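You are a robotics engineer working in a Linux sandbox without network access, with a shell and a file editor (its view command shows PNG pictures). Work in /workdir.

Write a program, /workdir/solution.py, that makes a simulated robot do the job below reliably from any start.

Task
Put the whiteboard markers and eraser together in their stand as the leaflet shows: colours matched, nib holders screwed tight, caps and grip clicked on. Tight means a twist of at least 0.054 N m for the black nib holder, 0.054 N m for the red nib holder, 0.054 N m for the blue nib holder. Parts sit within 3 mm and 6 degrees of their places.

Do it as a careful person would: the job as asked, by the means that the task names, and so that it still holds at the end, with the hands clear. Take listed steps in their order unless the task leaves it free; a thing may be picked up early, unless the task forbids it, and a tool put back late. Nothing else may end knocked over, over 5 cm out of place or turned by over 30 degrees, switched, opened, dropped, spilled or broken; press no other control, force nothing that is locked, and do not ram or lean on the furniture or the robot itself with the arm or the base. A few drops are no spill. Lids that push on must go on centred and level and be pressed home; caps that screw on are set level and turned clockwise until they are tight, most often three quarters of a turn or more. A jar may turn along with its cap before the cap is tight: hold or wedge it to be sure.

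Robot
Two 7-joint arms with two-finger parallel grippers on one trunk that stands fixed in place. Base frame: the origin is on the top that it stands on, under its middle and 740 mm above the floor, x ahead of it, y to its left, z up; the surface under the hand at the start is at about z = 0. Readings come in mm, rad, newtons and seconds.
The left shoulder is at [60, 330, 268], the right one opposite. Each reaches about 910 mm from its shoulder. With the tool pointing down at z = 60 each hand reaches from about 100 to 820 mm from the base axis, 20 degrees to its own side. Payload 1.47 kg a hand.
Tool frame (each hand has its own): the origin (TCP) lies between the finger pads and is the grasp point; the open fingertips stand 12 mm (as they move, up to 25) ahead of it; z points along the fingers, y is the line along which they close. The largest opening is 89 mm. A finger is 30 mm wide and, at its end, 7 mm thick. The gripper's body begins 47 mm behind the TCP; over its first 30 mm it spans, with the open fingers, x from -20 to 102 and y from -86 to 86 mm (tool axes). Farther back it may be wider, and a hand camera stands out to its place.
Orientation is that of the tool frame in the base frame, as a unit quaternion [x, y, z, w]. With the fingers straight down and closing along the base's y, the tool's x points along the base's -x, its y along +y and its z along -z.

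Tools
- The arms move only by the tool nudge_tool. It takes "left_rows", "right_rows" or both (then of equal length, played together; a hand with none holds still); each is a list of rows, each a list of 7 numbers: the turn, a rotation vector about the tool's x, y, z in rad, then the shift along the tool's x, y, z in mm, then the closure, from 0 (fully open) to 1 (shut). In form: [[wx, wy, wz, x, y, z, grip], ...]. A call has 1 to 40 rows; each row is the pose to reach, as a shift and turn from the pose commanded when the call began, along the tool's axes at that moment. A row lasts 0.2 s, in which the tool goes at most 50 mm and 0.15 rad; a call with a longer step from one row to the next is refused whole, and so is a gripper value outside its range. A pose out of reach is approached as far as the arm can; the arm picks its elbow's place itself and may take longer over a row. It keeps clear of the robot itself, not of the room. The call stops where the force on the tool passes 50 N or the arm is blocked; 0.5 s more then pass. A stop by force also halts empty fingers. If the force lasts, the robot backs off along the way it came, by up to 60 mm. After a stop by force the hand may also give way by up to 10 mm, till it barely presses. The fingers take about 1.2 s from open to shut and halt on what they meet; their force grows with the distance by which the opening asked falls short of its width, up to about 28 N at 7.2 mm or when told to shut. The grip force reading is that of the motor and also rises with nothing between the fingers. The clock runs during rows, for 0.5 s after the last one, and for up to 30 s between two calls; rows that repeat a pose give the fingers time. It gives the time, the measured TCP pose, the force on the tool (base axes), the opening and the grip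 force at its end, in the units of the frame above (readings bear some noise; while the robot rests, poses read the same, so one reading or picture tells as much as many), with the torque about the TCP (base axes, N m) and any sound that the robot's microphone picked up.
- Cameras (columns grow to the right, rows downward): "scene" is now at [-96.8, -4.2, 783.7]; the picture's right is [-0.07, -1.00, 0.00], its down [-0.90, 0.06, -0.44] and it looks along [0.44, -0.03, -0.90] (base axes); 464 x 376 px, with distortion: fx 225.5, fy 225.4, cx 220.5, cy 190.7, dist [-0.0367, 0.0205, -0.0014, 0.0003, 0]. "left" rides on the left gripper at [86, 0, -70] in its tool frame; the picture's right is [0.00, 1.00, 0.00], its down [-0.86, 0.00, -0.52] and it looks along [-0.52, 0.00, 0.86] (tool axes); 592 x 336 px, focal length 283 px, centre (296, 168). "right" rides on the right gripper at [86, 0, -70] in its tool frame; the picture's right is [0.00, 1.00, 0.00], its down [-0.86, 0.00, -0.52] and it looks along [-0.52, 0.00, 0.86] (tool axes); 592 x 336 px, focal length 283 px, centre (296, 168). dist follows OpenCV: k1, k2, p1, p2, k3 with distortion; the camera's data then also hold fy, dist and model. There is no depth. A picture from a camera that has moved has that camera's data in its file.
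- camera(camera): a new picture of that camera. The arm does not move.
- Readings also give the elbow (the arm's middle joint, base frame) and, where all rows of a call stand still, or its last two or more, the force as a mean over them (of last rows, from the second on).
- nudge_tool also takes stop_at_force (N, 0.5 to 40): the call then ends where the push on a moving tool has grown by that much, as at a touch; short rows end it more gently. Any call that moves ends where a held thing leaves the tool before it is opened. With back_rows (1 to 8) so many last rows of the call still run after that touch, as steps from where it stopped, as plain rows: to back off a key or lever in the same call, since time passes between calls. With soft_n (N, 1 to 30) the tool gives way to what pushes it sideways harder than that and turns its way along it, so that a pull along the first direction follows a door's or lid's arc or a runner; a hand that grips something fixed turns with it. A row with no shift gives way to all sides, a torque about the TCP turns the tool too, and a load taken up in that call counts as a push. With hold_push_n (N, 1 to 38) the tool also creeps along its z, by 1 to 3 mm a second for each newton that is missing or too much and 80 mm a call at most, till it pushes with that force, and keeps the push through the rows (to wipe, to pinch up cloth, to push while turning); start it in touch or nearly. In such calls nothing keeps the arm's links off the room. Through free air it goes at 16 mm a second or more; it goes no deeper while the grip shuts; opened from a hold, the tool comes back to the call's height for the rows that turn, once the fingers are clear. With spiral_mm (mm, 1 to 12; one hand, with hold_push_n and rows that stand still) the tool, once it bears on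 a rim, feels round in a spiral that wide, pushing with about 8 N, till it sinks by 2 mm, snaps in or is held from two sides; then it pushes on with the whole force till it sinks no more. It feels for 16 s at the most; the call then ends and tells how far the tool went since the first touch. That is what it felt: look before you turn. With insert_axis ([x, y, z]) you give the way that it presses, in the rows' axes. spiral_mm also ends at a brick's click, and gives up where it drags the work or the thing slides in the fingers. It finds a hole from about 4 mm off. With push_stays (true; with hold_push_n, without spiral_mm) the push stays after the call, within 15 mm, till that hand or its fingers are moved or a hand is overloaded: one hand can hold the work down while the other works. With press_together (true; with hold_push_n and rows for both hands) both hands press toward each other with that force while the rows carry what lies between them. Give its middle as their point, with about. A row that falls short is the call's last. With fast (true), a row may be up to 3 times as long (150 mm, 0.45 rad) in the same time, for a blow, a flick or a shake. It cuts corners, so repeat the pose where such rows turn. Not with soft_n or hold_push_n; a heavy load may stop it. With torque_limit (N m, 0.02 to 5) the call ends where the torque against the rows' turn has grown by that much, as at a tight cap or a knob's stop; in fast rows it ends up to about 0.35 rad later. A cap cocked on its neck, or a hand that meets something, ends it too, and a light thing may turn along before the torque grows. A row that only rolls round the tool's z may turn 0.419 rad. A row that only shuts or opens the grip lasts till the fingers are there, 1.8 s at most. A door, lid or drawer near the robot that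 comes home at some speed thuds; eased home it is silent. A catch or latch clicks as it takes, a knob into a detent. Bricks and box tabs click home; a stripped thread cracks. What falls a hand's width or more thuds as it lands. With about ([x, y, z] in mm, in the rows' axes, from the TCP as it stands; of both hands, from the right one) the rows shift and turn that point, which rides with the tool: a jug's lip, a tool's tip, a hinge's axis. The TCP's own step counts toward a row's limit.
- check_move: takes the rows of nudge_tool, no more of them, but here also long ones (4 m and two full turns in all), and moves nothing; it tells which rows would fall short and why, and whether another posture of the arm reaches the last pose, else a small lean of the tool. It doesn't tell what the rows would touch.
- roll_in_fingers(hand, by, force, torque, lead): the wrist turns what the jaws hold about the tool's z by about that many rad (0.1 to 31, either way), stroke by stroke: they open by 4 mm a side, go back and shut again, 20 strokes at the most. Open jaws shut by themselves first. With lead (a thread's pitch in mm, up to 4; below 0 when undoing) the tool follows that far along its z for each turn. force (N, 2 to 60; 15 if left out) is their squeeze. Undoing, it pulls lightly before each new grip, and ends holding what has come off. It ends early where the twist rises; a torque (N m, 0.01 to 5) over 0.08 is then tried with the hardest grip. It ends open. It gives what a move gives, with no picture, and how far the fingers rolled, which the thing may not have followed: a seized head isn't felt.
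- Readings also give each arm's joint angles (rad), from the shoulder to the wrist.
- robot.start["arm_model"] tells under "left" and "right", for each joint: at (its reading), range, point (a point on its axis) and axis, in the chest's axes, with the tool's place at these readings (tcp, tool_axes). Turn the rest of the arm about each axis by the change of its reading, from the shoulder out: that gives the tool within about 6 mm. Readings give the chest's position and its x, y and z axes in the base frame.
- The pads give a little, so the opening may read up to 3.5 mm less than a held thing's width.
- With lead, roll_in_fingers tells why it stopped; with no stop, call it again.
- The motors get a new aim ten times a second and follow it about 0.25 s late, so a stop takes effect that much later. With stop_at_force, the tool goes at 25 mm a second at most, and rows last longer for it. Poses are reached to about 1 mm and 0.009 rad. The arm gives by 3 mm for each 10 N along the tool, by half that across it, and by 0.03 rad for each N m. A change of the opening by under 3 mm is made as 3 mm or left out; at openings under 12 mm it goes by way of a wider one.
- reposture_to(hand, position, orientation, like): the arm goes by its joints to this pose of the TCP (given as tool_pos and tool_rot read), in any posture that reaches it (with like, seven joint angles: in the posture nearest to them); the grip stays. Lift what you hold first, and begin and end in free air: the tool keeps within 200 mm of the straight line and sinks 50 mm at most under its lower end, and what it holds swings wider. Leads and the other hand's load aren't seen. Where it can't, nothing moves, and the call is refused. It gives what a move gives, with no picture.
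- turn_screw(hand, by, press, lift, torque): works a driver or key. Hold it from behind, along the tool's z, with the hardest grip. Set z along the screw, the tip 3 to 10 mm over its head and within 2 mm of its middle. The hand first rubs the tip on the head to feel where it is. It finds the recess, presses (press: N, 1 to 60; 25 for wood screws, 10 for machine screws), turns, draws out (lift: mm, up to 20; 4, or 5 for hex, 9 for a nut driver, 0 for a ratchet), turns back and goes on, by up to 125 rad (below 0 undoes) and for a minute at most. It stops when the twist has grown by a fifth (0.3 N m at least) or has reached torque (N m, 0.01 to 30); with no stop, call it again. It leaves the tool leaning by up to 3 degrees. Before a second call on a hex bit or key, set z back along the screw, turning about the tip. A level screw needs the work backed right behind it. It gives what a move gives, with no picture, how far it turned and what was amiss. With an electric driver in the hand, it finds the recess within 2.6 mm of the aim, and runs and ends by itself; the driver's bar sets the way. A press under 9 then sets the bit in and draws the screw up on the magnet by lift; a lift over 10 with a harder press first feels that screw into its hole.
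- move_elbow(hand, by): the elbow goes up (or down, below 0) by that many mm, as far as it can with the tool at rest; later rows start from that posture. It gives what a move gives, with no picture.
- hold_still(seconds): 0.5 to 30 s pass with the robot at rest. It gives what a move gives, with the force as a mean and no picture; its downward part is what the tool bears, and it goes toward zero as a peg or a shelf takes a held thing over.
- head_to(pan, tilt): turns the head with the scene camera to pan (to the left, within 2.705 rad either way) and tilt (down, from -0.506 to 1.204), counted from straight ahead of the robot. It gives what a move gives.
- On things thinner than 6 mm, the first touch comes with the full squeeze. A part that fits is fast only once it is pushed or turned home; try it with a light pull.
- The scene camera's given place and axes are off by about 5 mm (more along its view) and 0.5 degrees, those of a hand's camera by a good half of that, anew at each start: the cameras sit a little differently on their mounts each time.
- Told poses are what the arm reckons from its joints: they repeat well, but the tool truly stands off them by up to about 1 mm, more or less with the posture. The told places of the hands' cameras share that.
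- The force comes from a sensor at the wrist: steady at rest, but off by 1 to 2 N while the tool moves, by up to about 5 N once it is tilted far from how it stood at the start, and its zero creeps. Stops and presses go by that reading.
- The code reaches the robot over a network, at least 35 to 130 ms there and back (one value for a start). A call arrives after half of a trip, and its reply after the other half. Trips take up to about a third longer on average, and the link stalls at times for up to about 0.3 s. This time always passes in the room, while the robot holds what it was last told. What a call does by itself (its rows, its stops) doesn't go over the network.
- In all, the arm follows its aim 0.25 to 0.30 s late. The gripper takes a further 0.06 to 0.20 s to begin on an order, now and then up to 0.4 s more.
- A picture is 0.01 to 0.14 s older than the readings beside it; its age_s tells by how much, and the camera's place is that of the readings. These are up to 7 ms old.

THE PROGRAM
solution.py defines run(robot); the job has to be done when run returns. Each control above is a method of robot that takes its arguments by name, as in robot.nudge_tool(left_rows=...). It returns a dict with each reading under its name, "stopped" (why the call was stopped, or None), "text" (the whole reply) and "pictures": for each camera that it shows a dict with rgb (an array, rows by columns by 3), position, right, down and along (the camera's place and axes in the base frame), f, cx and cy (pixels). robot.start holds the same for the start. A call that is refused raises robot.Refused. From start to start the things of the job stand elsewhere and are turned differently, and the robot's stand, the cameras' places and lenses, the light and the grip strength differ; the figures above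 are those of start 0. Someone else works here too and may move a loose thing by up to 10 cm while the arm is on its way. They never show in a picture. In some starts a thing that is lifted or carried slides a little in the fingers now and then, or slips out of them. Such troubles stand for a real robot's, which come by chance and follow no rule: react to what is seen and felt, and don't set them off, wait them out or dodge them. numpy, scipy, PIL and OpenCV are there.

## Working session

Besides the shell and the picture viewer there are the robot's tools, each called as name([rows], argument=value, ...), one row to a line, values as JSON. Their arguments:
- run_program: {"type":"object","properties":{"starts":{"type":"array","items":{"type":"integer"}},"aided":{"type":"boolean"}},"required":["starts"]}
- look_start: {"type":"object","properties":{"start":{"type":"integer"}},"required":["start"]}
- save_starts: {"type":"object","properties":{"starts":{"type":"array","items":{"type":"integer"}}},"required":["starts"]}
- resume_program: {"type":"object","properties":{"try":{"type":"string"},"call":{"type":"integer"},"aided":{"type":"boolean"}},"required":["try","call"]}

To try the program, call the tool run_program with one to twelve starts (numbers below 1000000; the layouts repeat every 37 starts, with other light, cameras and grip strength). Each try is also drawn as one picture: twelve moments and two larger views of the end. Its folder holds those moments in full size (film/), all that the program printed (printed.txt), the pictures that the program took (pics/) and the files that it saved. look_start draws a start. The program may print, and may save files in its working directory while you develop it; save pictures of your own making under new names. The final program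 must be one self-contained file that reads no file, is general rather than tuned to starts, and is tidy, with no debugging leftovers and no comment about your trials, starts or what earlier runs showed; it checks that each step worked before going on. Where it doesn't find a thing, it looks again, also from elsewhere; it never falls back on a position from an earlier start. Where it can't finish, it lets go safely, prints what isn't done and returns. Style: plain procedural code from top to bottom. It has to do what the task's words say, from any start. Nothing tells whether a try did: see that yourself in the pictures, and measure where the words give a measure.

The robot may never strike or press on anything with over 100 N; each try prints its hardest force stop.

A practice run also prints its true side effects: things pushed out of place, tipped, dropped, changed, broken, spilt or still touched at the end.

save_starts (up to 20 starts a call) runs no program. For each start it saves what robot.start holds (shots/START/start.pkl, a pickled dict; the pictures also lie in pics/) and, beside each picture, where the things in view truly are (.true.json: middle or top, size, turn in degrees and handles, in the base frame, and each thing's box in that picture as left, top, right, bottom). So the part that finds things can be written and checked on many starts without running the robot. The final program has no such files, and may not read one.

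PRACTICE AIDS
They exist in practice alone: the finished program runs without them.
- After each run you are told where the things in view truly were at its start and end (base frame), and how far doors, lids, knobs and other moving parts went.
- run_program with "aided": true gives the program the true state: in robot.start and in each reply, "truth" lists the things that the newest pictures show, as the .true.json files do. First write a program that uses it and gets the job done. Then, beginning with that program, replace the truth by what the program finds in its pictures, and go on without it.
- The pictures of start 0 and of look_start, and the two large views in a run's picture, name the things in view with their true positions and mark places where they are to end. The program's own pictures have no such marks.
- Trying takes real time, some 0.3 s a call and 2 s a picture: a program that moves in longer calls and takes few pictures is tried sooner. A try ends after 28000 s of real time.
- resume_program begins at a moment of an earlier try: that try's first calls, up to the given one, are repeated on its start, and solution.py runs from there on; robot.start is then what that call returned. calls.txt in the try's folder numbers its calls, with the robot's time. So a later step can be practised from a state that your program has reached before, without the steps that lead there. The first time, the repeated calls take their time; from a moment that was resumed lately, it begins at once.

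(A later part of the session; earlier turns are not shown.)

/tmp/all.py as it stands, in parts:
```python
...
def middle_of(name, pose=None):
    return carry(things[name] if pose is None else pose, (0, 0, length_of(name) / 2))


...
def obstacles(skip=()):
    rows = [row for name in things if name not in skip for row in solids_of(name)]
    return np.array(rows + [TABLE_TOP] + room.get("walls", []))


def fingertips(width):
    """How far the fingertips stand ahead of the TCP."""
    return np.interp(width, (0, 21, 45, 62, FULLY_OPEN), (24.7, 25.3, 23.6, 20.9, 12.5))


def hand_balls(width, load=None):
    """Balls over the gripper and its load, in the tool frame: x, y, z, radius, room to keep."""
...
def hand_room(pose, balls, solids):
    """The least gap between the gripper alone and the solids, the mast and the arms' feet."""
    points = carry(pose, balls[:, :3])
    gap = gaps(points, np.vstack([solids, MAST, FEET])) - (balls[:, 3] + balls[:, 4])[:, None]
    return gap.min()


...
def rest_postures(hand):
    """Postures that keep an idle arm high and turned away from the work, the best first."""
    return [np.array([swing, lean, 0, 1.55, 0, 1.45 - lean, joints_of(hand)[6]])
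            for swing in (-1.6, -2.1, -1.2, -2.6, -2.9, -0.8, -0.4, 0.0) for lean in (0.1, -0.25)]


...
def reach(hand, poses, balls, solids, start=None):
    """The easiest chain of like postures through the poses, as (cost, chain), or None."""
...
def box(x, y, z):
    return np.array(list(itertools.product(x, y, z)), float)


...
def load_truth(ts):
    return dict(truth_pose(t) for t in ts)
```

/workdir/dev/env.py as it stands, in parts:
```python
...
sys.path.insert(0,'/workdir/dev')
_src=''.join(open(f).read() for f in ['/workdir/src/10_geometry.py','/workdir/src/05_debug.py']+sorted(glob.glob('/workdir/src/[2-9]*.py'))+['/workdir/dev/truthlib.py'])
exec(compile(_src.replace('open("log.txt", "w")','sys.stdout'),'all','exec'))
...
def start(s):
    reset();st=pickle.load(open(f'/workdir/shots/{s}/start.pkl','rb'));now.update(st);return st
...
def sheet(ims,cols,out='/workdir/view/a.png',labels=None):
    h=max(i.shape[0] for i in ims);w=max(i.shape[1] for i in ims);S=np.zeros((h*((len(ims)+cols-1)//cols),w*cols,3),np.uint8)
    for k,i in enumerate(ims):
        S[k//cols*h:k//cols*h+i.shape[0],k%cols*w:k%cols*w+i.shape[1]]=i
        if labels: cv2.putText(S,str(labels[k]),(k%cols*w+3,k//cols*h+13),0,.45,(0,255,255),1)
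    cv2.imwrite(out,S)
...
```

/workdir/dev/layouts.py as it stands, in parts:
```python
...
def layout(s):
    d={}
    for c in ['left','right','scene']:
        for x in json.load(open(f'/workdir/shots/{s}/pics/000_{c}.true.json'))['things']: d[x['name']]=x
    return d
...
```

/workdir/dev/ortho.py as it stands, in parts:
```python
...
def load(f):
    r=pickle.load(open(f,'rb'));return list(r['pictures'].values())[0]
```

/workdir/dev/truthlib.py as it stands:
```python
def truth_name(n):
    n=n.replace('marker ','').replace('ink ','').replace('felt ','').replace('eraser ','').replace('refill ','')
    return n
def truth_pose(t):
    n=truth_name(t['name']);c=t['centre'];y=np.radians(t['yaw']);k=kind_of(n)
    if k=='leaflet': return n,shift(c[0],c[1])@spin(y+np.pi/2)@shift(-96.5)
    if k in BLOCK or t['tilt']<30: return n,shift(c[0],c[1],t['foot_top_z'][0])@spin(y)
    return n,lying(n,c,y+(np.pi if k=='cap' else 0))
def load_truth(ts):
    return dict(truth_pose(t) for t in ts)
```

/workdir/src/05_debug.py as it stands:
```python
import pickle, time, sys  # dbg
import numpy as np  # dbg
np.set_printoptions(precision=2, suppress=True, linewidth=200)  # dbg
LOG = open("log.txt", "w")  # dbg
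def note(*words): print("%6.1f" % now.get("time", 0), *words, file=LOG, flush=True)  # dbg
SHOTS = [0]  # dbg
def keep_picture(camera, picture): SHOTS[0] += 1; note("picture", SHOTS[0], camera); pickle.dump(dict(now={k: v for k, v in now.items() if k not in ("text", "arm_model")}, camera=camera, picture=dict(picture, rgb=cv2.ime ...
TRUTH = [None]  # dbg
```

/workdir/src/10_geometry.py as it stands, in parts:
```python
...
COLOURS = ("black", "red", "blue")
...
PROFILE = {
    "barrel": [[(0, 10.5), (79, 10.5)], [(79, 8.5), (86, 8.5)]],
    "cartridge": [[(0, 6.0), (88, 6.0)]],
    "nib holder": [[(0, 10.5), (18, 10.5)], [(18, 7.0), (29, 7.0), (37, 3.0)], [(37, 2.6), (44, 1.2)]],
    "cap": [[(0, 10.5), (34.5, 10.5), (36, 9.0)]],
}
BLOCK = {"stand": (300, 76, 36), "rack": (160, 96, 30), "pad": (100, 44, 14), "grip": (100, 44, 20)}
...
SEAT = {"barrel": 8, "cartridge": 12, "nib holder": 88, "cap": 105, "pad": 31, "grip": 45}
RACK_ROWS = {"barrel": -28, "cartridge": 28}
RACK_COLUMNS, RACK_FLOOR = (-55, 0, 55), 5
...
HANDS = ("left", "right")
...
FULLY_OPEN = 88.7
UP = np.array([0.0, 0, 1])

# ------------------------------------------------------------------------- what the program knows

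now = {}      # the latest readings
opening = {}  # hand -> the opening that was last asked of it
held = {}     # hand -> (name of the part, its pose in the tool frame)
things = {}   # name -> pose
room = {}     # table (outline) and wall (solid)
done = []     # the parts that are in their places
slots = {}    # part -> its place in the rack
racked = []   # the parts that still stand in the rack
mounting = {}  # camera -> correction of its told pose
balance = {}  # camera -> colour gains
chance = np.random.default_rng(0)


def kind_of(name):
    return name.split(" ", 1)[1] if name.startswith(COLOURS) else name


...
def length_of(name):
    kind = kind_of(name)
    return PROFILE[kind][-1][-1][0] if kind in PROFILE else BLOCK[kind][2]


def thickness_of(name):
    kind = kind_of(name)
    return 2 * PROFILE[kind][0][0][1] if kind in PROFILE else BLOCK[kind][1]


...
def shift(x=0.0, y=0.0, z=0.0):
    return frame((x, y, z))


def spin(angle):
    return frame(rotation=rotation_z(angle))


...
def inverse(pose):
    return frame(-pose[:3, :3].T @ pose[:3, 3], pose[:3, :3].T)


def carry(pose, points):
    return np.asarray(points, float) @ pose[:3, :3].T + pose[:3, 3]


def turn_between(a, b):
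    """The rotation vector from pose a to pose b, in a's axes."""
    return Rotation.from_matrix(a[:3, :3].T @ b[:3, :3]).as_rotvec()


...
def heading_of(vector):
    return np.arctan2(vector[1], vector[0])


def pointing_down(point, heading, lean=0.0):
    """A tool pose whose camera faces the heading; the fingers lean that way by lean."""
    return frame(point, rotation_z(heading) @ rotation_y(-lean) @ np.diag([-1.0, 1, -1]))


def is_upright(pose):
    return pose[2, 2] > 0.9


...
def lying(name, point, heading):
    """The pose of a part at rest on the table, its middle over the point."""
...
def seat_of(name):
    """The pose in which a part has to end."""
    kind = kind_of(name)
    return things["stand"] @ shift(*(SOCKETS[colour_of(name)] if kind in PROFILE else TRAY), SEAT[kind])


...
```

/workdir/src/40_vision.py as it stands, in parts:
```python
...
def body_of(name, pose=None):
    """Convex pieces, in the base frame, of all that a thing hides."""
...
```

```bash
cd /workdir; python3 dev/layouts.py | head -3; cat dev/t_leaf.py dev/t_cal.py; ls runs runs/016*; sed -n '/^def run/,$p' solution.py; cat shots/0/pics/000_scene.true.json | head -c 1500
```

```text
0 16 [396.8, 295.5, 295.3] [383.8, -77.1, 334.6] [-96.8  -4.2 783.7] 225.5 282.6 282.6 [-0.065, 1.119] None None None
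1 16 [459.5, -53.7, 229.1] [68.3, -730.3, 314.6] [-109.2  -24.4  778.2] 208.8 282.6 282.6 [-0.449, 1.21] None None None
2 16 [341.4, 192.0, 339.9] [372.6, -120.2, 332.7] [-98.9   3.7 782. ] 209.7 282.6 282.6 [0.061, 1.147] [604.0, -14.0, 133.0] [420.0, 193.0, 265.0] -86.0
exec(open('/workdir/dev/env.py').read())
note=lambda *a:print(*a,end=' ')
ims=[];L={}
for s in range(37):
    st=start(s);t=time.time();v=prepare('scene',st['pictures']['scene']);find_table([v]);find_leaflet([v])
    T=load_truth(layout(s).values());p=things.get('leaflet');L[s]=(p,dict(room))
    print(s,room['table'][0][:2,3],room['table'][1]*2,'%.0f'%np.degrees(yaw(room['table'][0])),'%.1fs'%(time.time()-t),*(['err',(inverse(T['leaflet'])@p)[:2,3],'%.1f'%np.degrees(yaw(inverse(T['leaflet'])@p))] if 'leaflet' in T and p is not None else []))
    if s in(0,1,4,12,13,25,29,30,33): ims.append(show(v,[(shape_of('leaflet'),p,(0,0,255))]+([(shape_of('leaflet'),T['leaflet'],(0,255,0))] if 'leaflet' in T else []),1.3))
sheet(ims,3);pickle.dump(L,open('/workdir/dev/rooms.pkl','wb'))
exec(open('/workdir/dev/env.py').read())
note=lambda *a:None
ims=[];M=[];E=[]
for s in range(37):
    st=start(s);T=load_truth(layout(s).values())
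    for h in HANDS:
        v=prepare(h,st['pictures'][h]);ok=calibrate(v);m=mounting.get(h)
        if not ok: print(s,h,'fail');continue
        v2=prepare(h,st['pictures'][h]);ed,_=edges_of(v2,np.ones_like(v['seen']),[('black',finger_pads(width_of(h)))],tool_of(h),2)
        M.append(np.r_[m[:3,3],np.degrees(Rotation.from_matrix(m[:3,:3]).as_rotvec())]);E.append(np.c_[carry(inverse(tool_of(h)),ed[:,:3]),ed[:,5]])
        if len(ims)<6: ims.append(show(v2,[([('black',finger_pads(width_of(h)))],tool_of(h),(0,0,255))],4,False,(carry(tool_of(h),(0,46*SIDE[h],0)),230)))
M=np.array(M);print(len(M),M.mean(0),M.std(0));sheet(ims,3)
E=np.vstack(E);E[:,1]=abs(E[:,1]);K=np.round(E[:,:3]/[5,3,5]).astype(int)
for k in np.unique(K,axis=0):
    e=E[(K==k).all(1)];print(e[:,:3].mean(0),len(e),'%.2f %.2f'%(np.nanmedian(e[:,3]),np.nanstd(e[:,3])))
runs:
003_start2
004_start2
005_start2
006_start2
007_start2
008_start2
009_start2
010_start2
011_start2
012_start2
013_start2
014_start2
015_start2
016_start2

runs/016_start2:
calls.txt
film
film.png
log.txt
pics
printed.txt
solution.py
def run(robot):
    now.update(robot.start);things.update(load_truth(robot.start['truth']))
    things['leaflet']=shift(604,-14)@spin(np.radians(4))@shift(-96.5)
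    room['walls']=[solid(shift(1330),(500,5000,5000))]
    for h in HANDS: opening[h]=40;set_fingers(robot,h,40)
    D=np.radians
    tests=[('left',(60,150,130),D(0),0,(0,0,130)),('left',(60,150,130),D(90),0,(0,0,130)),('left',(60,150,130),D(-120),0,(0,0,130)),('left',(0,160,30),D(0),0,(0,0,30)),('left',(0,160,30),D(-90),0,(0,0,30)),
      ('right',(150,-60,60),D(0),0,(0,0,60)),('right',(150,-60,60),D(180),0,(0,0,60)),('right',(130,-110,60),D(135),.6,(0,0,60)),
      ('right',(290,-330,90),D(0),0,(60,-330,90)),('right',(290,-330,90),D(180),0,(60,-330,90)),('right',(290,-330,90),D(90),0,(60,-330,90)),('right',(290,-330,90),D(180),.6,(60,-330,90)),('right',(100,-560,50),D(90),.4,(60,-330,50)),
      ('left',(290,-330,70),D(180),0,(60,-330,70)),('left',(290,-330,70),D(0),0,(60,-330,70)),('left',(100,-150,70),D(-90),0,(60,-330,70))]
    for h,p,hd,ln,to in tests:
        P=pointing_down(p,hd,ln);t=time.process_time();r=reach(h,[P],balls_of(h),obstacles());t1=time.process_time()-t
        if r is None: note('unreachable',h,p,hd,ln);continue
        ok=travel(robot,h,r[1]);note(h,p,round(hd,2),ln,'ok',ok,'cost %.2f'%r[0],'err',joints_of(h)-r[1][0],'cpu %.2f %.2f'%(t1,time.process_time()-t))
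        if not ok: continue
        q0=joints_of(h);d=np.array(to)-np.array(p,float);d*=(1-50/np.linalg.norm(d))
        glide(robot,h,shift(*d)@P,step=8);e=tool_of(h)
        note('   at',e[:3,3],'turn',turn_between(P,e),'q0',q0,'q',joints_of(h),parts_gap(h),force_on(h),now['stopped'],[l for l in now['text'].split('\n') if not l.startswith(('left','right','chest','head','time','truth'))])
        settle(robot,h,P);note('   back',joints_of(h)-q0)
{"time_s": 0.0, "things": [{"name": "marker stand", "centre": [263.0, 111.0, 18.0], "size": [300.0, 76.0, 36.0], "yaw": -89.0, "tilt": 0, "foot_top_z": [0.0, 36.0], "box": [140, 179, 224, 208]}, {"name": "black marker barrel", "centre": [381.0, 279.0, 48.0], "size": [21.0, 21.0, 86.0], "yaw": -75.0, "tilt": 0, "foot_top_z": [5.0, 91.0], "box": [132, 157, 142, 170]}, {"name": "black ink cartridge", "centre": [449.0, 240.0, 49.0], "size": [12.0, 12.0, 88.0], "yaw": -75.0, "tilt": 0, "foot_top_z": [5.0, 93.0], "box": [145, 142, 152, 154]}, {"name": "red marker barrel", "centre": [395.0, 226.0, 48.0], "size": [21.0, 21.0, 86.0], "yaw": -75.0, "tilt": 0, "foot_top_z": [5.0, 91.0], "box": [146, 153, 156, 167]}, {"name": "red ink cartridge", "centre": [421.0, 346.0, 49.0], "size": [12.0, 12.0, 88.0], "yaw": -75.0, "tilt": 0, "foot_top_z": [5.0, 93.0], "box": [116, 149, 125, 161]}, {"name": "blue marker barrel", "centre": [367.0, 332.0, 48.0], "size": [21.0, 21.0, 86.0], "yaw": -75.0, "tilt": 0, "foot_top_z": [5.0, 91.0], "box": [117, 161, 129, 174]}, {"name": "blue ink cartridge", "centre": [435.0, 293.0, 49.0], "size": [12.0, 12.0, 88.0], "yaw": -75.0, "tilt": 0, "foot_top_z": [5.0, 93.0], "box": [130, 146, 139, 158]}, {"name": "felt pad", "centre": [129.0, -101.0, 9.0], "size": [100.0, 44.0, 18.0], "yaw": 80.0, "tilt": 0, "foot_top_z":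 [0.0, 18.0], "box": [228, 217, 258, 233]}, {"name": "black nib holder", "centre": [146.0, -236.0, 9.0], "size": [21.0, 21.0, 44.0], "yaw": 98.0, "t
```

View /workdir/view/a.png

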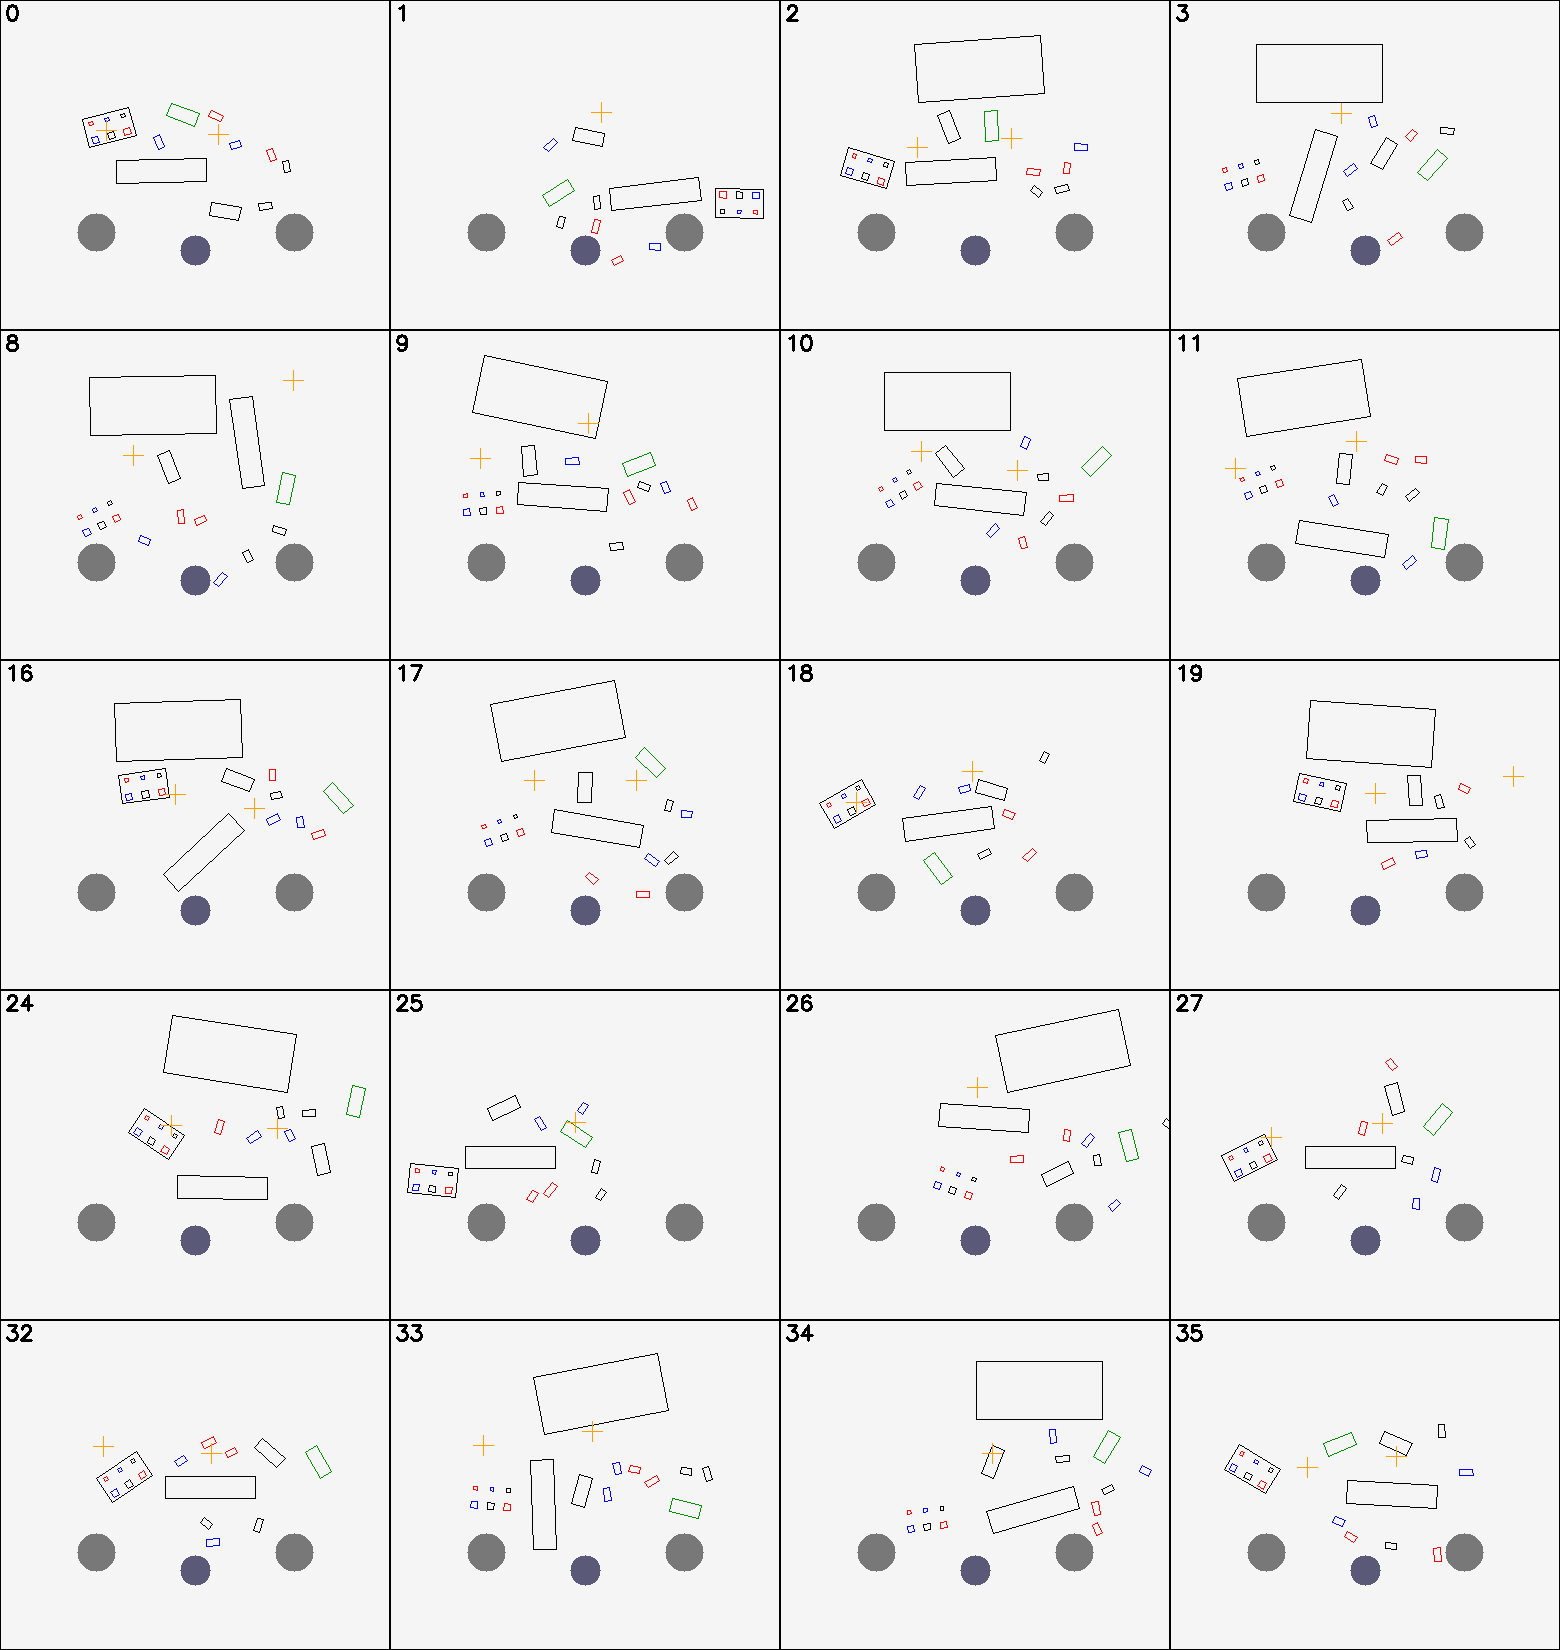

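View /workdir/start0/pics/000_scene.png

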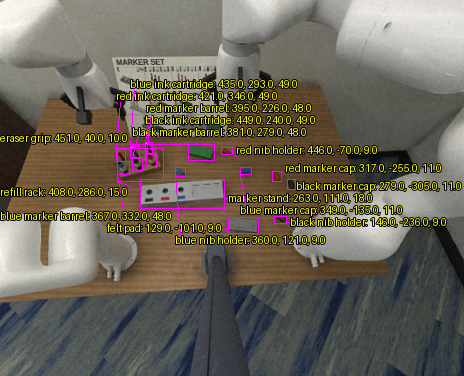

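```bash
cd /workdir; cat > src/50_planning.py <<'EOF'
# --------------------------------------------------------------------------------------- planning
# A plan is (cost, hand, chain of postures, tool poses): the arm travels to the first pose and goes
# on to the others in straight lines.

def finger_corners(tool, name):
    return carry(tool, box((-15, 15), [0], [fingertips(thickness_of(name))]))


def lowered(tool, name, height):
    """The tool pose, moved up or down till the lowest corner of its fingers is at the height."""
    return shift(z=height - finger_corners(tool, name)[:, 2].min()) @ tool


def grasps_of(name):
    """The ways to take a part as it rests now: (penalty, tool poses that all hold it alike)."""
    kind, pose, tips = kind_of(name), things[name], fingertips(thickness_of(name))
    if kind in BLOCK:
        return [(3 * abs(lean) + max(lean, 0),
                 [lowered(pointing_down(pose[:3, 3], heading_of(pose[:3, 0]) + turn, lean) @ shift(-20 * lean, 0, -tips),
                          name, pose[2, 3] + FINGER_FOOT[kind]) for turn in (0, np.pi)])
                for lean in (0, -0.3, 0.3, -0.6, 0.6)]
    if is_upright(pose):
        height, depth = UPRIGHT_GRASP[kind]
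        return [(1.5 * abs(lean) + max(lean, 0),
                 [pointing_down(carry(pose, (0, 0, height)), heading, lean) @ shift(z=depth - tips) for heading in ALL_ROUND])
                for lean in (0, -0.3, 0.3, -0.6, -0.85, 0.6, 0.85)]
    ways, along = [], np.array([*pose[:2, 2], 0])
    for penalty, turn, lean in LYING_GRASPS:
        tool = lowered(pointing_down(pose[:3, 3], heading_of(along) + turn, lean), name, TABLE_GAP)
        excess = carry(inverse(pose), finger_corners(tool, name))[:, 2].min() - FINGER_FOOT[kind]
        ways.append((penalty, [shift(*(-excess * along / (along @ along))) @ tool]))
    return ways


def seating(name, tool):
    """From the tool pose that has a held part in its seat: the poses to wait above it and to let go."""
    kind = kind_of(name)
    let_go = shift(z=RESTS_HIGH.get(kind, 0)) @ tool
    if kind == "cartridge":
        let_go = lowered(tool, name, SEAT["barrel"] + length_of("barrel") + 2)
    return [shift(z=ENTRANCE[kind] + 20 - SEAT[kind]) @ tool, let_go]


def seatings(name, grasp):
    turns = (0, np.pi) if kind_of(name) in BLOCK else ALL_ROUND
    return [seating(name, seat_of(name) @ spin(turn) @ inverse(grasp)) for turn in turns]


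def easiest(hands, choices, width, skip=()):
    """The best plan for any of the hands through any of the lists of poses, or None."""
    balls, solids, plans = hand_balls(width), obstacles(skip), []
    for poses in choices:
        spare = min(hand_room(pose, balls, solids) for pose in poses)
        for hand in hands if spare > 0 else ():
            found = reach(hand, poses, balls, solids)
            if found:
                plans.append((found[0], hand, found[1], poses))
    return min(plans, key=lambda plan: plan[0], default=None)


def plan_pick(name, to_seat=True):
    """The best plan to take a part so that the same hand can seat it, or None."""
    best, width = (np.inf, None), thickness_of(name) + FINGER_GAP
    for penalty, tools in grasps_of(name):
        for hand in HANDS:
            pick = penalty + 0.5 < best[0] and easiest([hand], [[shift(z=HOVER) @ tool, tool] for tool in tools], width, [name])
            if not pick or penalty + pick[0] + 0.2 > best[0]:
                continue
            place = easiest([hand], seatings(name, inverse(pick[3][1]) @ things[name]), width, [name]) if to_seat else pick
            if place and penalty + pick[0] + place[0] < best[0]:
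                best = penalty + pick[0] + place[0], pick
                CHOICE[0] = (round(penalty, 2), round(pick[0], 2), round(place[0], 2))  # dbg
    return best[1]


def plan_strokes(name):
    """The best plan to twist a nib holder: above it, and down on it from a stroke's start to its end."""
    point = carry(seat_of(name), (0, 0, COLLAR + fingertips(STEM)))
    for stroke in (2.4, 1.6, 0.9):
        choices = [[pointing_down(point + 50 * UP, heading)]
                   + [pointing_down(point, heading - turn) for turn in np.linspace(0, stroke, 4)] for heading in ALL_ROUND]
        plan = easiest(HANDS, choices, STEM + FINGER_GAP, [name])
        if plan:
            return plan
    return None


def plan_press(name):
    """The best plan to press on a part with shut fingers."""
    top = carry(seat_of(name), (0, 0, length_of(name)))
    for lean in (0, 0.3):
        tools = [lowered(pointing_down(top, heading, side * lean) @ shift(-15 * side * (lean > 0), 0, -fingertips(0)), name, top[2])
                 for heading in ALL_ROUND for side in ((1, -1) if lean else (1,))]
        plan = easiest(HANDS, [[shift(z=45) @ tool, tool] for tool in tools], 0, [name])
        if plan:
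            return plan
    return None


EOF
python3 - <<'EOF'
s=open('/workdir/src/10_geometry.py').read()
s=s.replace('''UP = np.array([0.0, 0, 1])
''','''UP = np.array([0.0, 0, 1])
CAMERA, CAMERA_TILT = (86, 0, -70), 0.545

# ------------------------------------------------------------------------------ how things are held

ALL_ROUND = np.arange(24) * np.pi / 12
HOVER, FINGER_GAP, TABLE_GAP = 70, 14, 1.8
# How far from a part's lower end the fingers begin, if it is taken lying.
FINGER_FOOT = {"barrel": 48, "cartridge": 60, "nib holder": -3.5, "cap": 2.5, "pad": 6.5, "grip": 5}
# For a part that is taken standing: the height of the grasp on it, and its depth in the fingers.
UPRIGHT_GRASP = {"barrel": (72, 15), "cartridge": (81, 8), "nib holder": (9, 7), "cap": (26, 10)}
# For a round part that lies: penalty, the camera's heading from the part's upper end, lean. The
# fingers lean toward the lower end, so that they still point down when the part has been stood up.
LYING_GRASPS = ((0.0, np.pi, 0.62), (0.2, np.pi, 0.45), (0.6, np.pi, 0.25), (0.8, 0, -0.9), (1.0, np.pi, 0),
                (1.2, 0, -0.65), (2.0, 0, -0.35))
''')
s=s.replace('''RACK_ROWS =''','''ENTRANCE = {"barrel": 36, "cartridge": 94, "nib holder": 100, "cap": 132, "pad": 36, "grip": 49}
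RESTS_HIGH = {"nib holder": 5, "cap": 1.4, "grip": 1.5}  # above its seat, till it is screwed or pressed
COLLAR, STEM = 18, 14  # of a nib holder: the collar's height, the stem's thickness
RACK_ROWS =''')
open('/workdir/src/10_geometry.py','w').write(s)
open('/workdir/src/05_debug.py','a').write("CHOICE = [None]  # dbg\n")
EOF
cat > dev/t_plan.py <<'EOF'
exec(open('/workdir/dev/env.py').read())
R=pickle.load(open('/workdir/dev/rooms.pkl','rb'))
ORDER=[c+' '+k for k in PROFILE for c in COLOURS]+['pad','grip']
def setup(s):
    st=start(s);things.update(load_truth(layout(s).values()));things.setdefault('leaflet',R[s][0]);room.update(R[s][1])
    if 'rack' not in things:
        b=things['black barrel'];things['rack']=shift(z=-5)@b@shift(0,28)
    for h in HANDS: now[h+'_joint angles']=rest_postures(h)[0];opening[h]=88
if __name__=='__main__':
  for s in eval(sys.argv[1]):
    setup(s);out=[];t=time.time()
    for n in ORDER:
        if n not in things: out.append('?'+n);continue
        p=plan_pick(n)
        if p: out.append('%s%.1f/%.1f'%(p[1][0],CHOICE[0][0],CHOICE[0][1]+CHOICE[0][2]))
        else: out.append('**%s(%s)'%(n,'pickable' if plan_pick(n,False) else 'NOPICK'))
        things[n]=seat_of(n)
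        if kind_of(n)=='nib holder':
            p=plan_strokes(n);out[-1]+='[%s%.1f]'%(p[1][0],np.linalg.norm(turn_between(p[3][1],p[3][-1]))) if p else '[NOSCREW]'
        if kind_of(n) in('cap','grip'):
            p=plan_press(n);out[-1]+='[%s%s]'%(p[1][0],'' if p[3][0][2,2]<-.99 else 'lean') if p else '[NOPRESS]'
    print(s,' '.join(out),'%.0fs'%(time.time()-t),flush=True)
EOF
export OMP_NUM_THREADS=1 OPENBLAS_NUM_THREADS=1; (python3 dev/t_plan.py "range(0,37,2)" > /tmp/p0.txt &  python3 dev/t_plan.py "range(1,37,2)" > /tmp/p1.txt; wait); cat /tmp/p0.txt /tmp/p1.txt | sort -n
```

```text
0 l0.0/1.1 r0.0/0.8 l0.0/0.8 l0.0/1.0 l0.0/0.9 l0.0/0.8 l0.0/1.7[r2.4] l0.0/1.5[r2.4] **blue nib holder(NOPICK)[r2.4] l0.6/1.7[r] r0.0/1.0[r] r0.2/1.1[r] l0.0/0.9 l0.0/0.7[r] 16s
1 r1.5/0.7 l0.9/1.3 r0.8/1.1 r0.8/1.6 r0.8/1.2 r0.8/1.2 **black nib holder(NOPICK)[l2.4] **red nib holder(NOPICK)[l2.4] l0.0/1.2[l2.4] r0.2/1.5[r] **red cap(NOPICK)[l] **blue cap(NOPICK)[l] l0.0/1.4 l0.0/1.7[l] 22s
2 r0.5/0.9 r0.0/0.9 l0.0/1.3 r0.0/1.1 l0.0/1.1 l0.0/1.1 r0.8/1.7[r2.4] r0.2/1.6[r2.4] r0.0/1.3[r2.4] r0.0/1.2[r] l0.6/1.7[r] ?blue cap l0.0/0.9 l0.0/0.8[l] 16s
3 r0.5/1.2 r0.5/0.8 l0.8/0.8 r0.5/1.0 l0.8/0.9 l0.0/1.4 r0.0/1.4[r2.4] **red nib holder(NOPICK)[r2.4] r0.0/1.3[r2.4] **black cap(NOPICK)[r] r0.0/1.1[r] r0.0/1.2[r] l0.0/0.9 l0.0/1.0[r] 21s
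4 l0.0/1.1 l0.0/0.8 l0.0/0.9 l0.0/0.9 l0.0/0.9 l0.0/0.8 r0.0/1.7[r2.4] r0.0/1.3[r2.4] r0.0/1.2[r2.4] r0.0/1.3[r] r0.0/1.0[r] l0.2/1.3[r] l0.0/0.8 l0.0/0.9[l] 12s
5 l0.0/0.6 l0.0/0.6 l0.0/0.7 l0.0/0.6 l0.0/0.7 l0.0/0.7 l0.2/1.4[l2.4] r0.2/1.4[l2.4] l0.6/2.9[r2.4] r0.0/1.2[l] r0.0/1.1[l] l0.2/1.5[r] r0.0/0.9 r0.0/0.7[r] 13s
6 r0.5/0.8 r0.0/0.9 ?blue barrel l0.0/0.9 ?red cartridge l0.0/1.2 **black nib holder(NOPICK)[l2.4] r0.0/1.6[r2.4] l0.2/2.1[r2.4] l0.0/1.2[l] l2.0/1.2[r] r0.0/1.2[r] r0.0/1.6 r0.0/0.7[r] 13s
7 r0.5/1.0 r0.0/0.9 l0.8/1.4 r0.5/0.9 l0.8/0.8 r0.5/1.0 l0.0/1.6[l2.4] **red nib holder(pickable)[l2.4] l0.0/1.2[r2.4] r0.0/1.0[l] r0.0/1.1[l] r0.6/1.4[r] r0.0/0.9 r0.0/0.8[r] 24s
8 r0.0/1.1 r0.0/0.6 r0.9/1.4 r0.0/0.9 r0.5/1.0 r0.5/0.8 r0.0/1.7[r2.4] r0.2/1.6[r2.4] **blue nib holder(NOPICK)[r2.4] r0.6/4.0[r] l0.0/1.2[r] r0.2/1.4[r] l0.0/1.1 l0.0/1.5[r] 16s
9 r0.5/0.8 r0.0/0.7 r0.5/1.0 r0.0/1.0 l0.0/1.2 l0.0/1.2 l0.6/1.8[r2.4] l0.0/1.4[r2.4] r0.0/1.4[r2.4] l0.2/1.7[r] r0.6/3.1[r] r0.0/1.0[r] l0.0/1.0 l0.0/0.9[l] 19s
10 r0.0/0.6 r0.0/0.5 r0.0/0.8 r0.0/0.8 l0.0/1.1 l0.0/0.9 r0.0/1.5[r2.4] r0.0/1.6[r2.4] **blue nib holder(pickable)[r2.4] r0.0/1.0[r] l0.2/1.4[r] r0.2/1.1[l] l0.0/0.9 r0.0/1.3[l] 14s
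11 l0.0/1.0 l0.0/0.9 l0.0/1.4 l0.0/0.8 l0.0/0.9 l0.0/1.1 r0.0/1.3[l2.4] r0.0/1.5[r2.4] l0.2/1.6[r2.4] r0.0/1.1[l] r0.0/1.2[r] r0.0/1.3[r] r0.0/1.0 l0.0/3.2[r] 18s
12 l0.8/0.8 l0.8/1.0 l0.0/1.4 l0.8/0.9 l0.0/1.4 l0.0/1.4 l0.0/1.3[l2.4] l0.0/1.3[r2.4] l0.0/1.4[r2.4] l0.0/1.3[l] l0.2/1.2[l] l1.0/2.0[r] l0.0/1.3 r0.0/1.9[r] 21s
13 r0.0/0.9 l0.5/0.8 l0.0/0.8 r0.0/1.1 r0.0/0.9 l0.0/0.9 r0.0/2.0[r2.4] r0.0/1.3[r2.4] **blue nib holder(NOPICK)[r2.4] r0.0/1.2[r] **red cap(NOPICK)[r] **blue cap(NOPICK)[r] r0.0/1.1 r0.0/1.2[l] 13s
14 l0.0/0.9 r0.0/0.6 l0.0/0.7 l0.0/0.9 l0.0/0.8 l0.0/0.7 l0.2/1.4[r2.4] r1.2/1.3[r2.4] r0.0/1.1[r2.4] **black cap(NOPICK)[r] r0.0/1.0[r] r0.0/1.1[r] l0.0/0.9 l1.2/0.9[l] 15s
15 r0.5/1.0 r0.5/0.7 l0.8/0.7 r0.5/0.9 l0.0/1.1 l0.0/1.1 **black nib holder(pickable)[r2.4] r0.0/1.4[r2.4] r0.0/1.2[r2.4] r0.0/1.1[r] r0.0/1.1[r] **blue cap(NOPICK)[r] l0.0/1.0 l0.0/0.8[l] 17s
16 l0.0/0.5 l0.0/0.5 l0.0/0.6 l0.0/0.6 l0.0/0.6 l0.0/0.6 ?black nib holder r0.0/1.3[l2.4] l0.2/1.7[l2.4] r0.0/1.0[l] r0.0/1.3[l] r0.0/1.2[l] **pad(pickable) **grip(pickable)[r] 12s
17 r0.0/1.1 r0.0/0.8 r0.0/1.0 l0.0/0.9 l0.0/1.3 r0.0/1.0 r0.8/1.5[l2.4] **red nib holder(NOPICK)[l2.4] **blue nib holder(NOPICK)[r2.4] r0.0/1.1[l] r0.0/1.4[l] r0.0/1.3[l] r0.0/0.9 r0.0/0.7[r] 16s
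18 l0.0/1.1 l0.0/0.9 l0.0/0.8 l0.0/1.0 l0.0/0.9 l0.0/0.8 r0.2/1.7[r2.4] r0.0/1.8[r2.4] r0.2/1.8[r2.4] r0.0/1.2[r] r0.0/1.1[r] r0.0/1.2[r] l0.0/1.0 r0.0/1.1[r] 14s
19 l0.0/0.5 l0.0/0.5 l0.0/0.5 l0.0/0.6 l0.0/0.6 l0.0/0.6 l0.2/1.7[l2.4] l0.2/2.1[l2.4] ?blue nib holder l1.0/2.6[l] r0.0/1.3[l] l0.2/1.5[l] l0.0/1.3 ?grip 11s
20 l0.0/0.9 l0.0/0.9 l0.0/0.7 l0.0/0.9 l0.0/0.7 l0.0/0.7 l0.2/1.4[r2.4] r0.2/2.0[r2.4] r0.2/1.4[r2.4] r0.0/1.1[r] **red cap(NOPICK)[r] r0.0/1.6[r] l0.0/1.0 l0.0/0.9[l] 11s
21 r0.5/0.8 r0.0/0.8 ?blue barrel r0.5/0.8 l0.0/1.3 l0.0/0.9 r0.0/1.8[r2.4] l0.2/1.7[r2.4] r0.0/1.4[r2.4] r0.2/1.2[r] r0.0/1.0[r] r0.0/1.0[r] l0.0/1.0 l0.0/0.8[l] 16s
22 l0.8/0.9 r0.5/0.8 l0.0/1.0 r0.5/1.0 l0.0/1.1 l0.0/0.9 r0.2/1.8[r2.4] r0.0/1.4[r2.4] r0.0/1.4[r2.4] l0.0/1.9[r] r0.2/1.3[r] r0.0/1.1[r] l0.0/1.1 l0.0/1.1[r] 19s
23 l0.0/0.5 l0.0/0.4 l0.0/0.5 l0.0/0.6 l0.0/0.6 l0.0/0.6 r0.0/1.4[r2.4] l0.6/2.2[l2.4] r0.8/2.6[l2.4] r0.6/3.2[r] r0.0/1.1[l] r0.2/1.8[l] r0.0/1.5 r0.0/1.2[l] 13s
24 r0.0/0.6 r0.0/0.6 l0.0/0.5 r0.0/0.7 l0.0/0.7 l0.0/0.6 r0.2/1.4[r2.4] r0.0/1.2[l2.4] r0.0/1.2[l2.4] r1.0/1.5[r] ?red cap r0.0/1.1[l] r0.0/3.8 r0.0/2.7[l] 14s
25 l0.8/0.8 l0.8/1.1 l0.0/1.3 l0.8/0.9 l0.0/1.2 l0.0/1.4 r0.0/1.6[l2.4] l0.0/1.3[l2.4] l0.0/1.2[r2.4] l0.0/1.3[l] l0.2/1.5[l] r0.0/1.1[r] l0.0/1.3 l0.0/1.1[r] 22s
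26 r0.0/0.5 r0.0/0.5 r0.0/0.4 l0.0/0.7 r0.0/0.6 r0.0/0.6 r0.0/1.3[l2.4] r0.0/1.3[r2.4] r0.0/1.2[r2.4] r0.0/1.1[l] r0.0/1.0[r] **blue cap(NOPICK)[r] l0.0/1.2 r0.0/1.0[r] 13s
27 r0.5/0.9 r0.5/0.7 l0.8/0.8 l0.0/1.1 l0.0/1.1 l0.0/1.0 l0.2/1.4[r2.4] **red nib holder(pickable)[r2.4] l0.0/1.5[r2.4] r0.2/1.2[r] r0.0/1.4[r] l0.0/1.2[r] l0.0/1.0 r0.0/1.2[l] 18s
28 l0.0/1.3 r0.0/0.9 l0.5/0.9 l0.0/0.9 l0.0/0.9 l0.0/0.9 r0.0/1.1[l2.4] **red nib holder(pickable)[l2.4] l0.0/1.2[r2.4] r0.0/1.1[l] r0.0/1.4[l] r0.0/1.1[l] r0.0/1.0 r0.0/0.9[r] 18s
29 l0.0/0.6 l0.0/0.5 l0.0/1.1 l0.0/0.7 l0.5/0.8 l0.0/0.9 l0.0/1.6[l2.4] l0.0/1.4[l2.4] l0.0/1.4[l2.4] l0.0/1.2[l] l0.0/1.2[l] r0.0/1.2[l] r0.0/1.4 l0.0/2.2[r] 12s
30 r0.5/1.2 r0.5/0.9 l0.8/1.2 r0.5/1.0 l0.8/1.0 l0.8/1.1 l0.0/1.5[r2.4] l0.0/1.9[r2.4] l0.2/1.6[r2.4] **black cap(NOPICK)[r] r0.0/1.4[r] r0.0/1.1[r] r0.0/3.7 r1.2/1.3[r] 20s
31 r0.0/0.6 r0.0/0.5 r0.0/0.7 r0.0/0.8 l0.0/1.0 l0.0/0.8 ?black nib holder l0.0/1.4[r2.4] r0.0/1.1[r2.4] r0.2/1.8[r] r0.0/1.1[r] l0.0/1.2[r] r0.0/1.0 r0.0/1.0[r] 12s
32 r0.0/0.6 r0.0/0.5 r0.0/0.7 r0.0/0.8 l0.0/1.0 l0.0/0.8 l0.2/1.7[r2.4] r0.0/1.2[r2.4] l0.0/1.5[r2.4] r0.2/1.2[r] r0.2/1.1[r] r0.0/1.1[l] l0.0/1.4 r0.0/1.3[l] 15s
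33 r0.0/0.9 r0.0/0.6 r0.5/0.8 r0.0/0.8 r0.5/1.0 r0.0/1.2 r0.0/1.1[r2.4] r0.0/1.6[r2.4] r0.0/1.5[r2.4] r0.0/1.2[r] r0.2/1.7[r] l0.0/1.4[r] r0.0/0.9 r2.4/1.4[r] 18s
34 r0.8/0.9 l0.0/1.1 r0.5/1.1 l0.0/1.4 r0.5/1.3 l0.0/1.5 r0.0/1.4[l2.4] r0.0/1.6[l2.4] **blue nib holder(pickable)[l2.4] r1.0/2.3[l] **red cap(NOPICK)[l] r0.0/1.1[l] l0.0/1.3 r0.0/1.3[l] 24s
35 l0.0/0.8 l0.0/1.1 l0.0/0.6 l0.0/0.9 l0.0/0.7 l0.0/0.8 r0.2/1.3[r2.4] **red nib holder(NOPICK)[r2.4] r0.0/1.3[l2.4] l0.2/1.2[r] **red cap(NOPICK)[l] r0.0/1.3[l] l0.0/1.0 l0.0/0.8[l] 12s
36 r0.5/1.0 r0.5/0.7 ?blue barrel l0.0/1.4 ?red cartridge l0.0/0.8 r0.0/1.2[r2.4] l0.6/2.6[r2.4] r0.0/1.2[r2.4] l0.0/1.7[r] r1.0/2.6[r] l0.0/1.6[r] l0.0/1.1 r0.0/1.0[r] 16s
```

```bash
cd /workdir; cat > dev/t_why.py <<'EOF'
__name__='x';exec(open('/workdir/dev/t_plan.py').read())
import re
cases=[]
for l in open('/tmp/p0.txt').readlines()+open('/tmp/p1.txt').readlines():
    for m in re.finditer(r'\*\*([a-z ]+)\((\w+)\)',l): cases.append((int(l.split()[0]),m[1],m[2]))
ims=[]
for s,name,why in sorted(cases):
    setup(s)
    for n in ORDER[:ORDER.index(name)]: things[n]=seat_of(n)
    w=thickness_of(name)+FINGER_GAP;out=[]
    for pen,tools in grasps_of(name):
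        t=tools[0];sp=min(hand_room(p,hand_balls(w),obstacles([name])) for p in(t,shift(z=HOVER)@t))
        out.append('%.0f%s'%(sp,''.join(h[0] for h in HANDS if sp>0 and reach(h,[shift(z=HOVER)@t,t],hand_balls(w),obstacles([name])))))
    c=middle_of(name);print(s,name,why,c[:2].round(),out)
    im=np.full((300,300,3),245,np.uint8);k=.7;P=lambda p:(int(150-(p[1]-c[1])*k),int(150-(p[0]-c[0])*k))
    for y in(330,-330): cv2.circle(im,P((60,y)),int(68*k),(120,120,120),-1)
    cv2.circle(im,P((0,0)),int(45*k),(120,90,90),-1);cv2.rectangle(im,P((74,24)),P((-98,-24)),(120,90,90),1)
    for n in things:
        for pc in body_of(n): cv2.polylines(im,[cv2.convexHull(np.array([P(p) for p in pc]))],True,(0,0,255) if n==name else (0,0,0))
    cv2.arrowedLine(im,P(c),P(c-60*things[name][:3,2]),(0,150,0));ims.append((im,'%d %s %s'%(s,name,why[:4])))
for i,l in ims: cv2.putText(i,l,(3,14),0,.5,(200,0,0),1);cv2.rectangle(i,(0,0),(299,299),0)
sheet([i for i,l in ims],6)
EOF
python3 dev/t_why.py
```

```text
0 blue nib holder NOPICK [360. 121.] ['-19', '-1', '-3', '-36', '-2', '-21', '-2']
1 black nib holder NOPICK [158. -39.] ['-24', '-4', '2', '-35', '-2', '-27', '-0']
1 blue cap NOPICK [  11. -234.] ['-6', '1', '2', '-18', '2', '-2', '2']
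1 red cap NOPICK [ -35. -108.] ['-32', '-17', '-15', '-46', '-22', '-35', '-14']
1 red nib holder NOPICK [ 79. -38.] ['-45', '-36', '-37', '-63', '-29', '-47', '-38']
3 black cap NOPICK [152.  57.] ['-35', '-18', '-15', '-45', '-27', '-33', '-19']
3 red nib holder NOPICK [  37. -100.] ['-35', '-28', '-32', '-57', '-16', '-33', '-12']
6 black nib holder NOPICK [114.  -4.] ['-50', '-56', '-49', '-60', '-38', '-47', '-36']
7 red nib holder pickable [433.  70.] ['-24', '-31', '-8', '-31', '3lr', '-3', '4lr']
8 blue nib holder NOPICK [  2. -85.] ['-35', '-22', '-15', '-46', '-13', '-37', '-16']
10 blue nib holder pickable [164. -60.] ['-21', '-11', '-5', '-32', '3lr', '-15', '4lr']
13 blue cap NOPICK [  55. -439.] ['-3', '4', '4', '3', '3', '4', '4']
13 blue nib holder NOPICK [ 185. -322.] ['-2', '4', '4', '3', '3', '4', '4']
13 red cap NOPICK [ 142. -214.] ['-29', '-7', '4', '-6', '3', '4', '4']
14 black cap NOPICK [202.  49.] ['-47', '-30', '-22', '-33', '-23', '-48', '-32']
15 black nib holder pickable [124.  21.] ['-22', '-23', '-12', '-16', '3lr', '-21', '-19']
15 blue cap NOPICK [ 176. -268.] ['-14', '0', '4', '-5', '3', '4', '4']
16 grip pickable [ 372. -477.] ['7r', '8r', '8r', '8r', '8r']
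16 pad pickable [ 432. -143.] ['9lr', '9lr', '9lr', '10lr', '10lr']
17 blue nib holder NOPICK [ 167. -224.] ['-10', '4', '4', '4', '3', '4', '4']
17 red nib holder NOPICK [  52. -194.] ['-28', '-6', '4', '-6', '3', '4', '4']
20 red cap NOPICK [ 537. -224.] ['-59', '-55', '-46', '-56', '-31', '-49', '-26']
26 blue cap NOPICK [ 116. -464.] ['-9', '4', '4', '4', '3', '4', '4']
27 red nib holder pickable [372.   7.] ['-19', '-9', '-15', '-43', '-2', '-18', '3lr']
28 red nib holder pickable [ 156. -115.] ['-19', '-14', '-6', '-21', '3lr', '-5', '4lr']
30 black cap NOPICK [ 79. -43.] ['-9', '-9', '-23', '-9', '-34', '-9', '-15']
34 blue nib holder pickable [ 446. -261.] ['-32', '-23', '-34', '-38', '-1', '-29', '4r']
34 red cap NOPICK [ 137. -407.] ['-2', '4', '4', '-11', '3', '1', '4']
35 red cap NOPICK [110.  47.] ['-45', '-35', '-22', '-35', '-18', '-47', '-31']
35 red nib holder NOPICK [  51. -242.] ['4', '4', '4', '4', '3', '4', '4']
```

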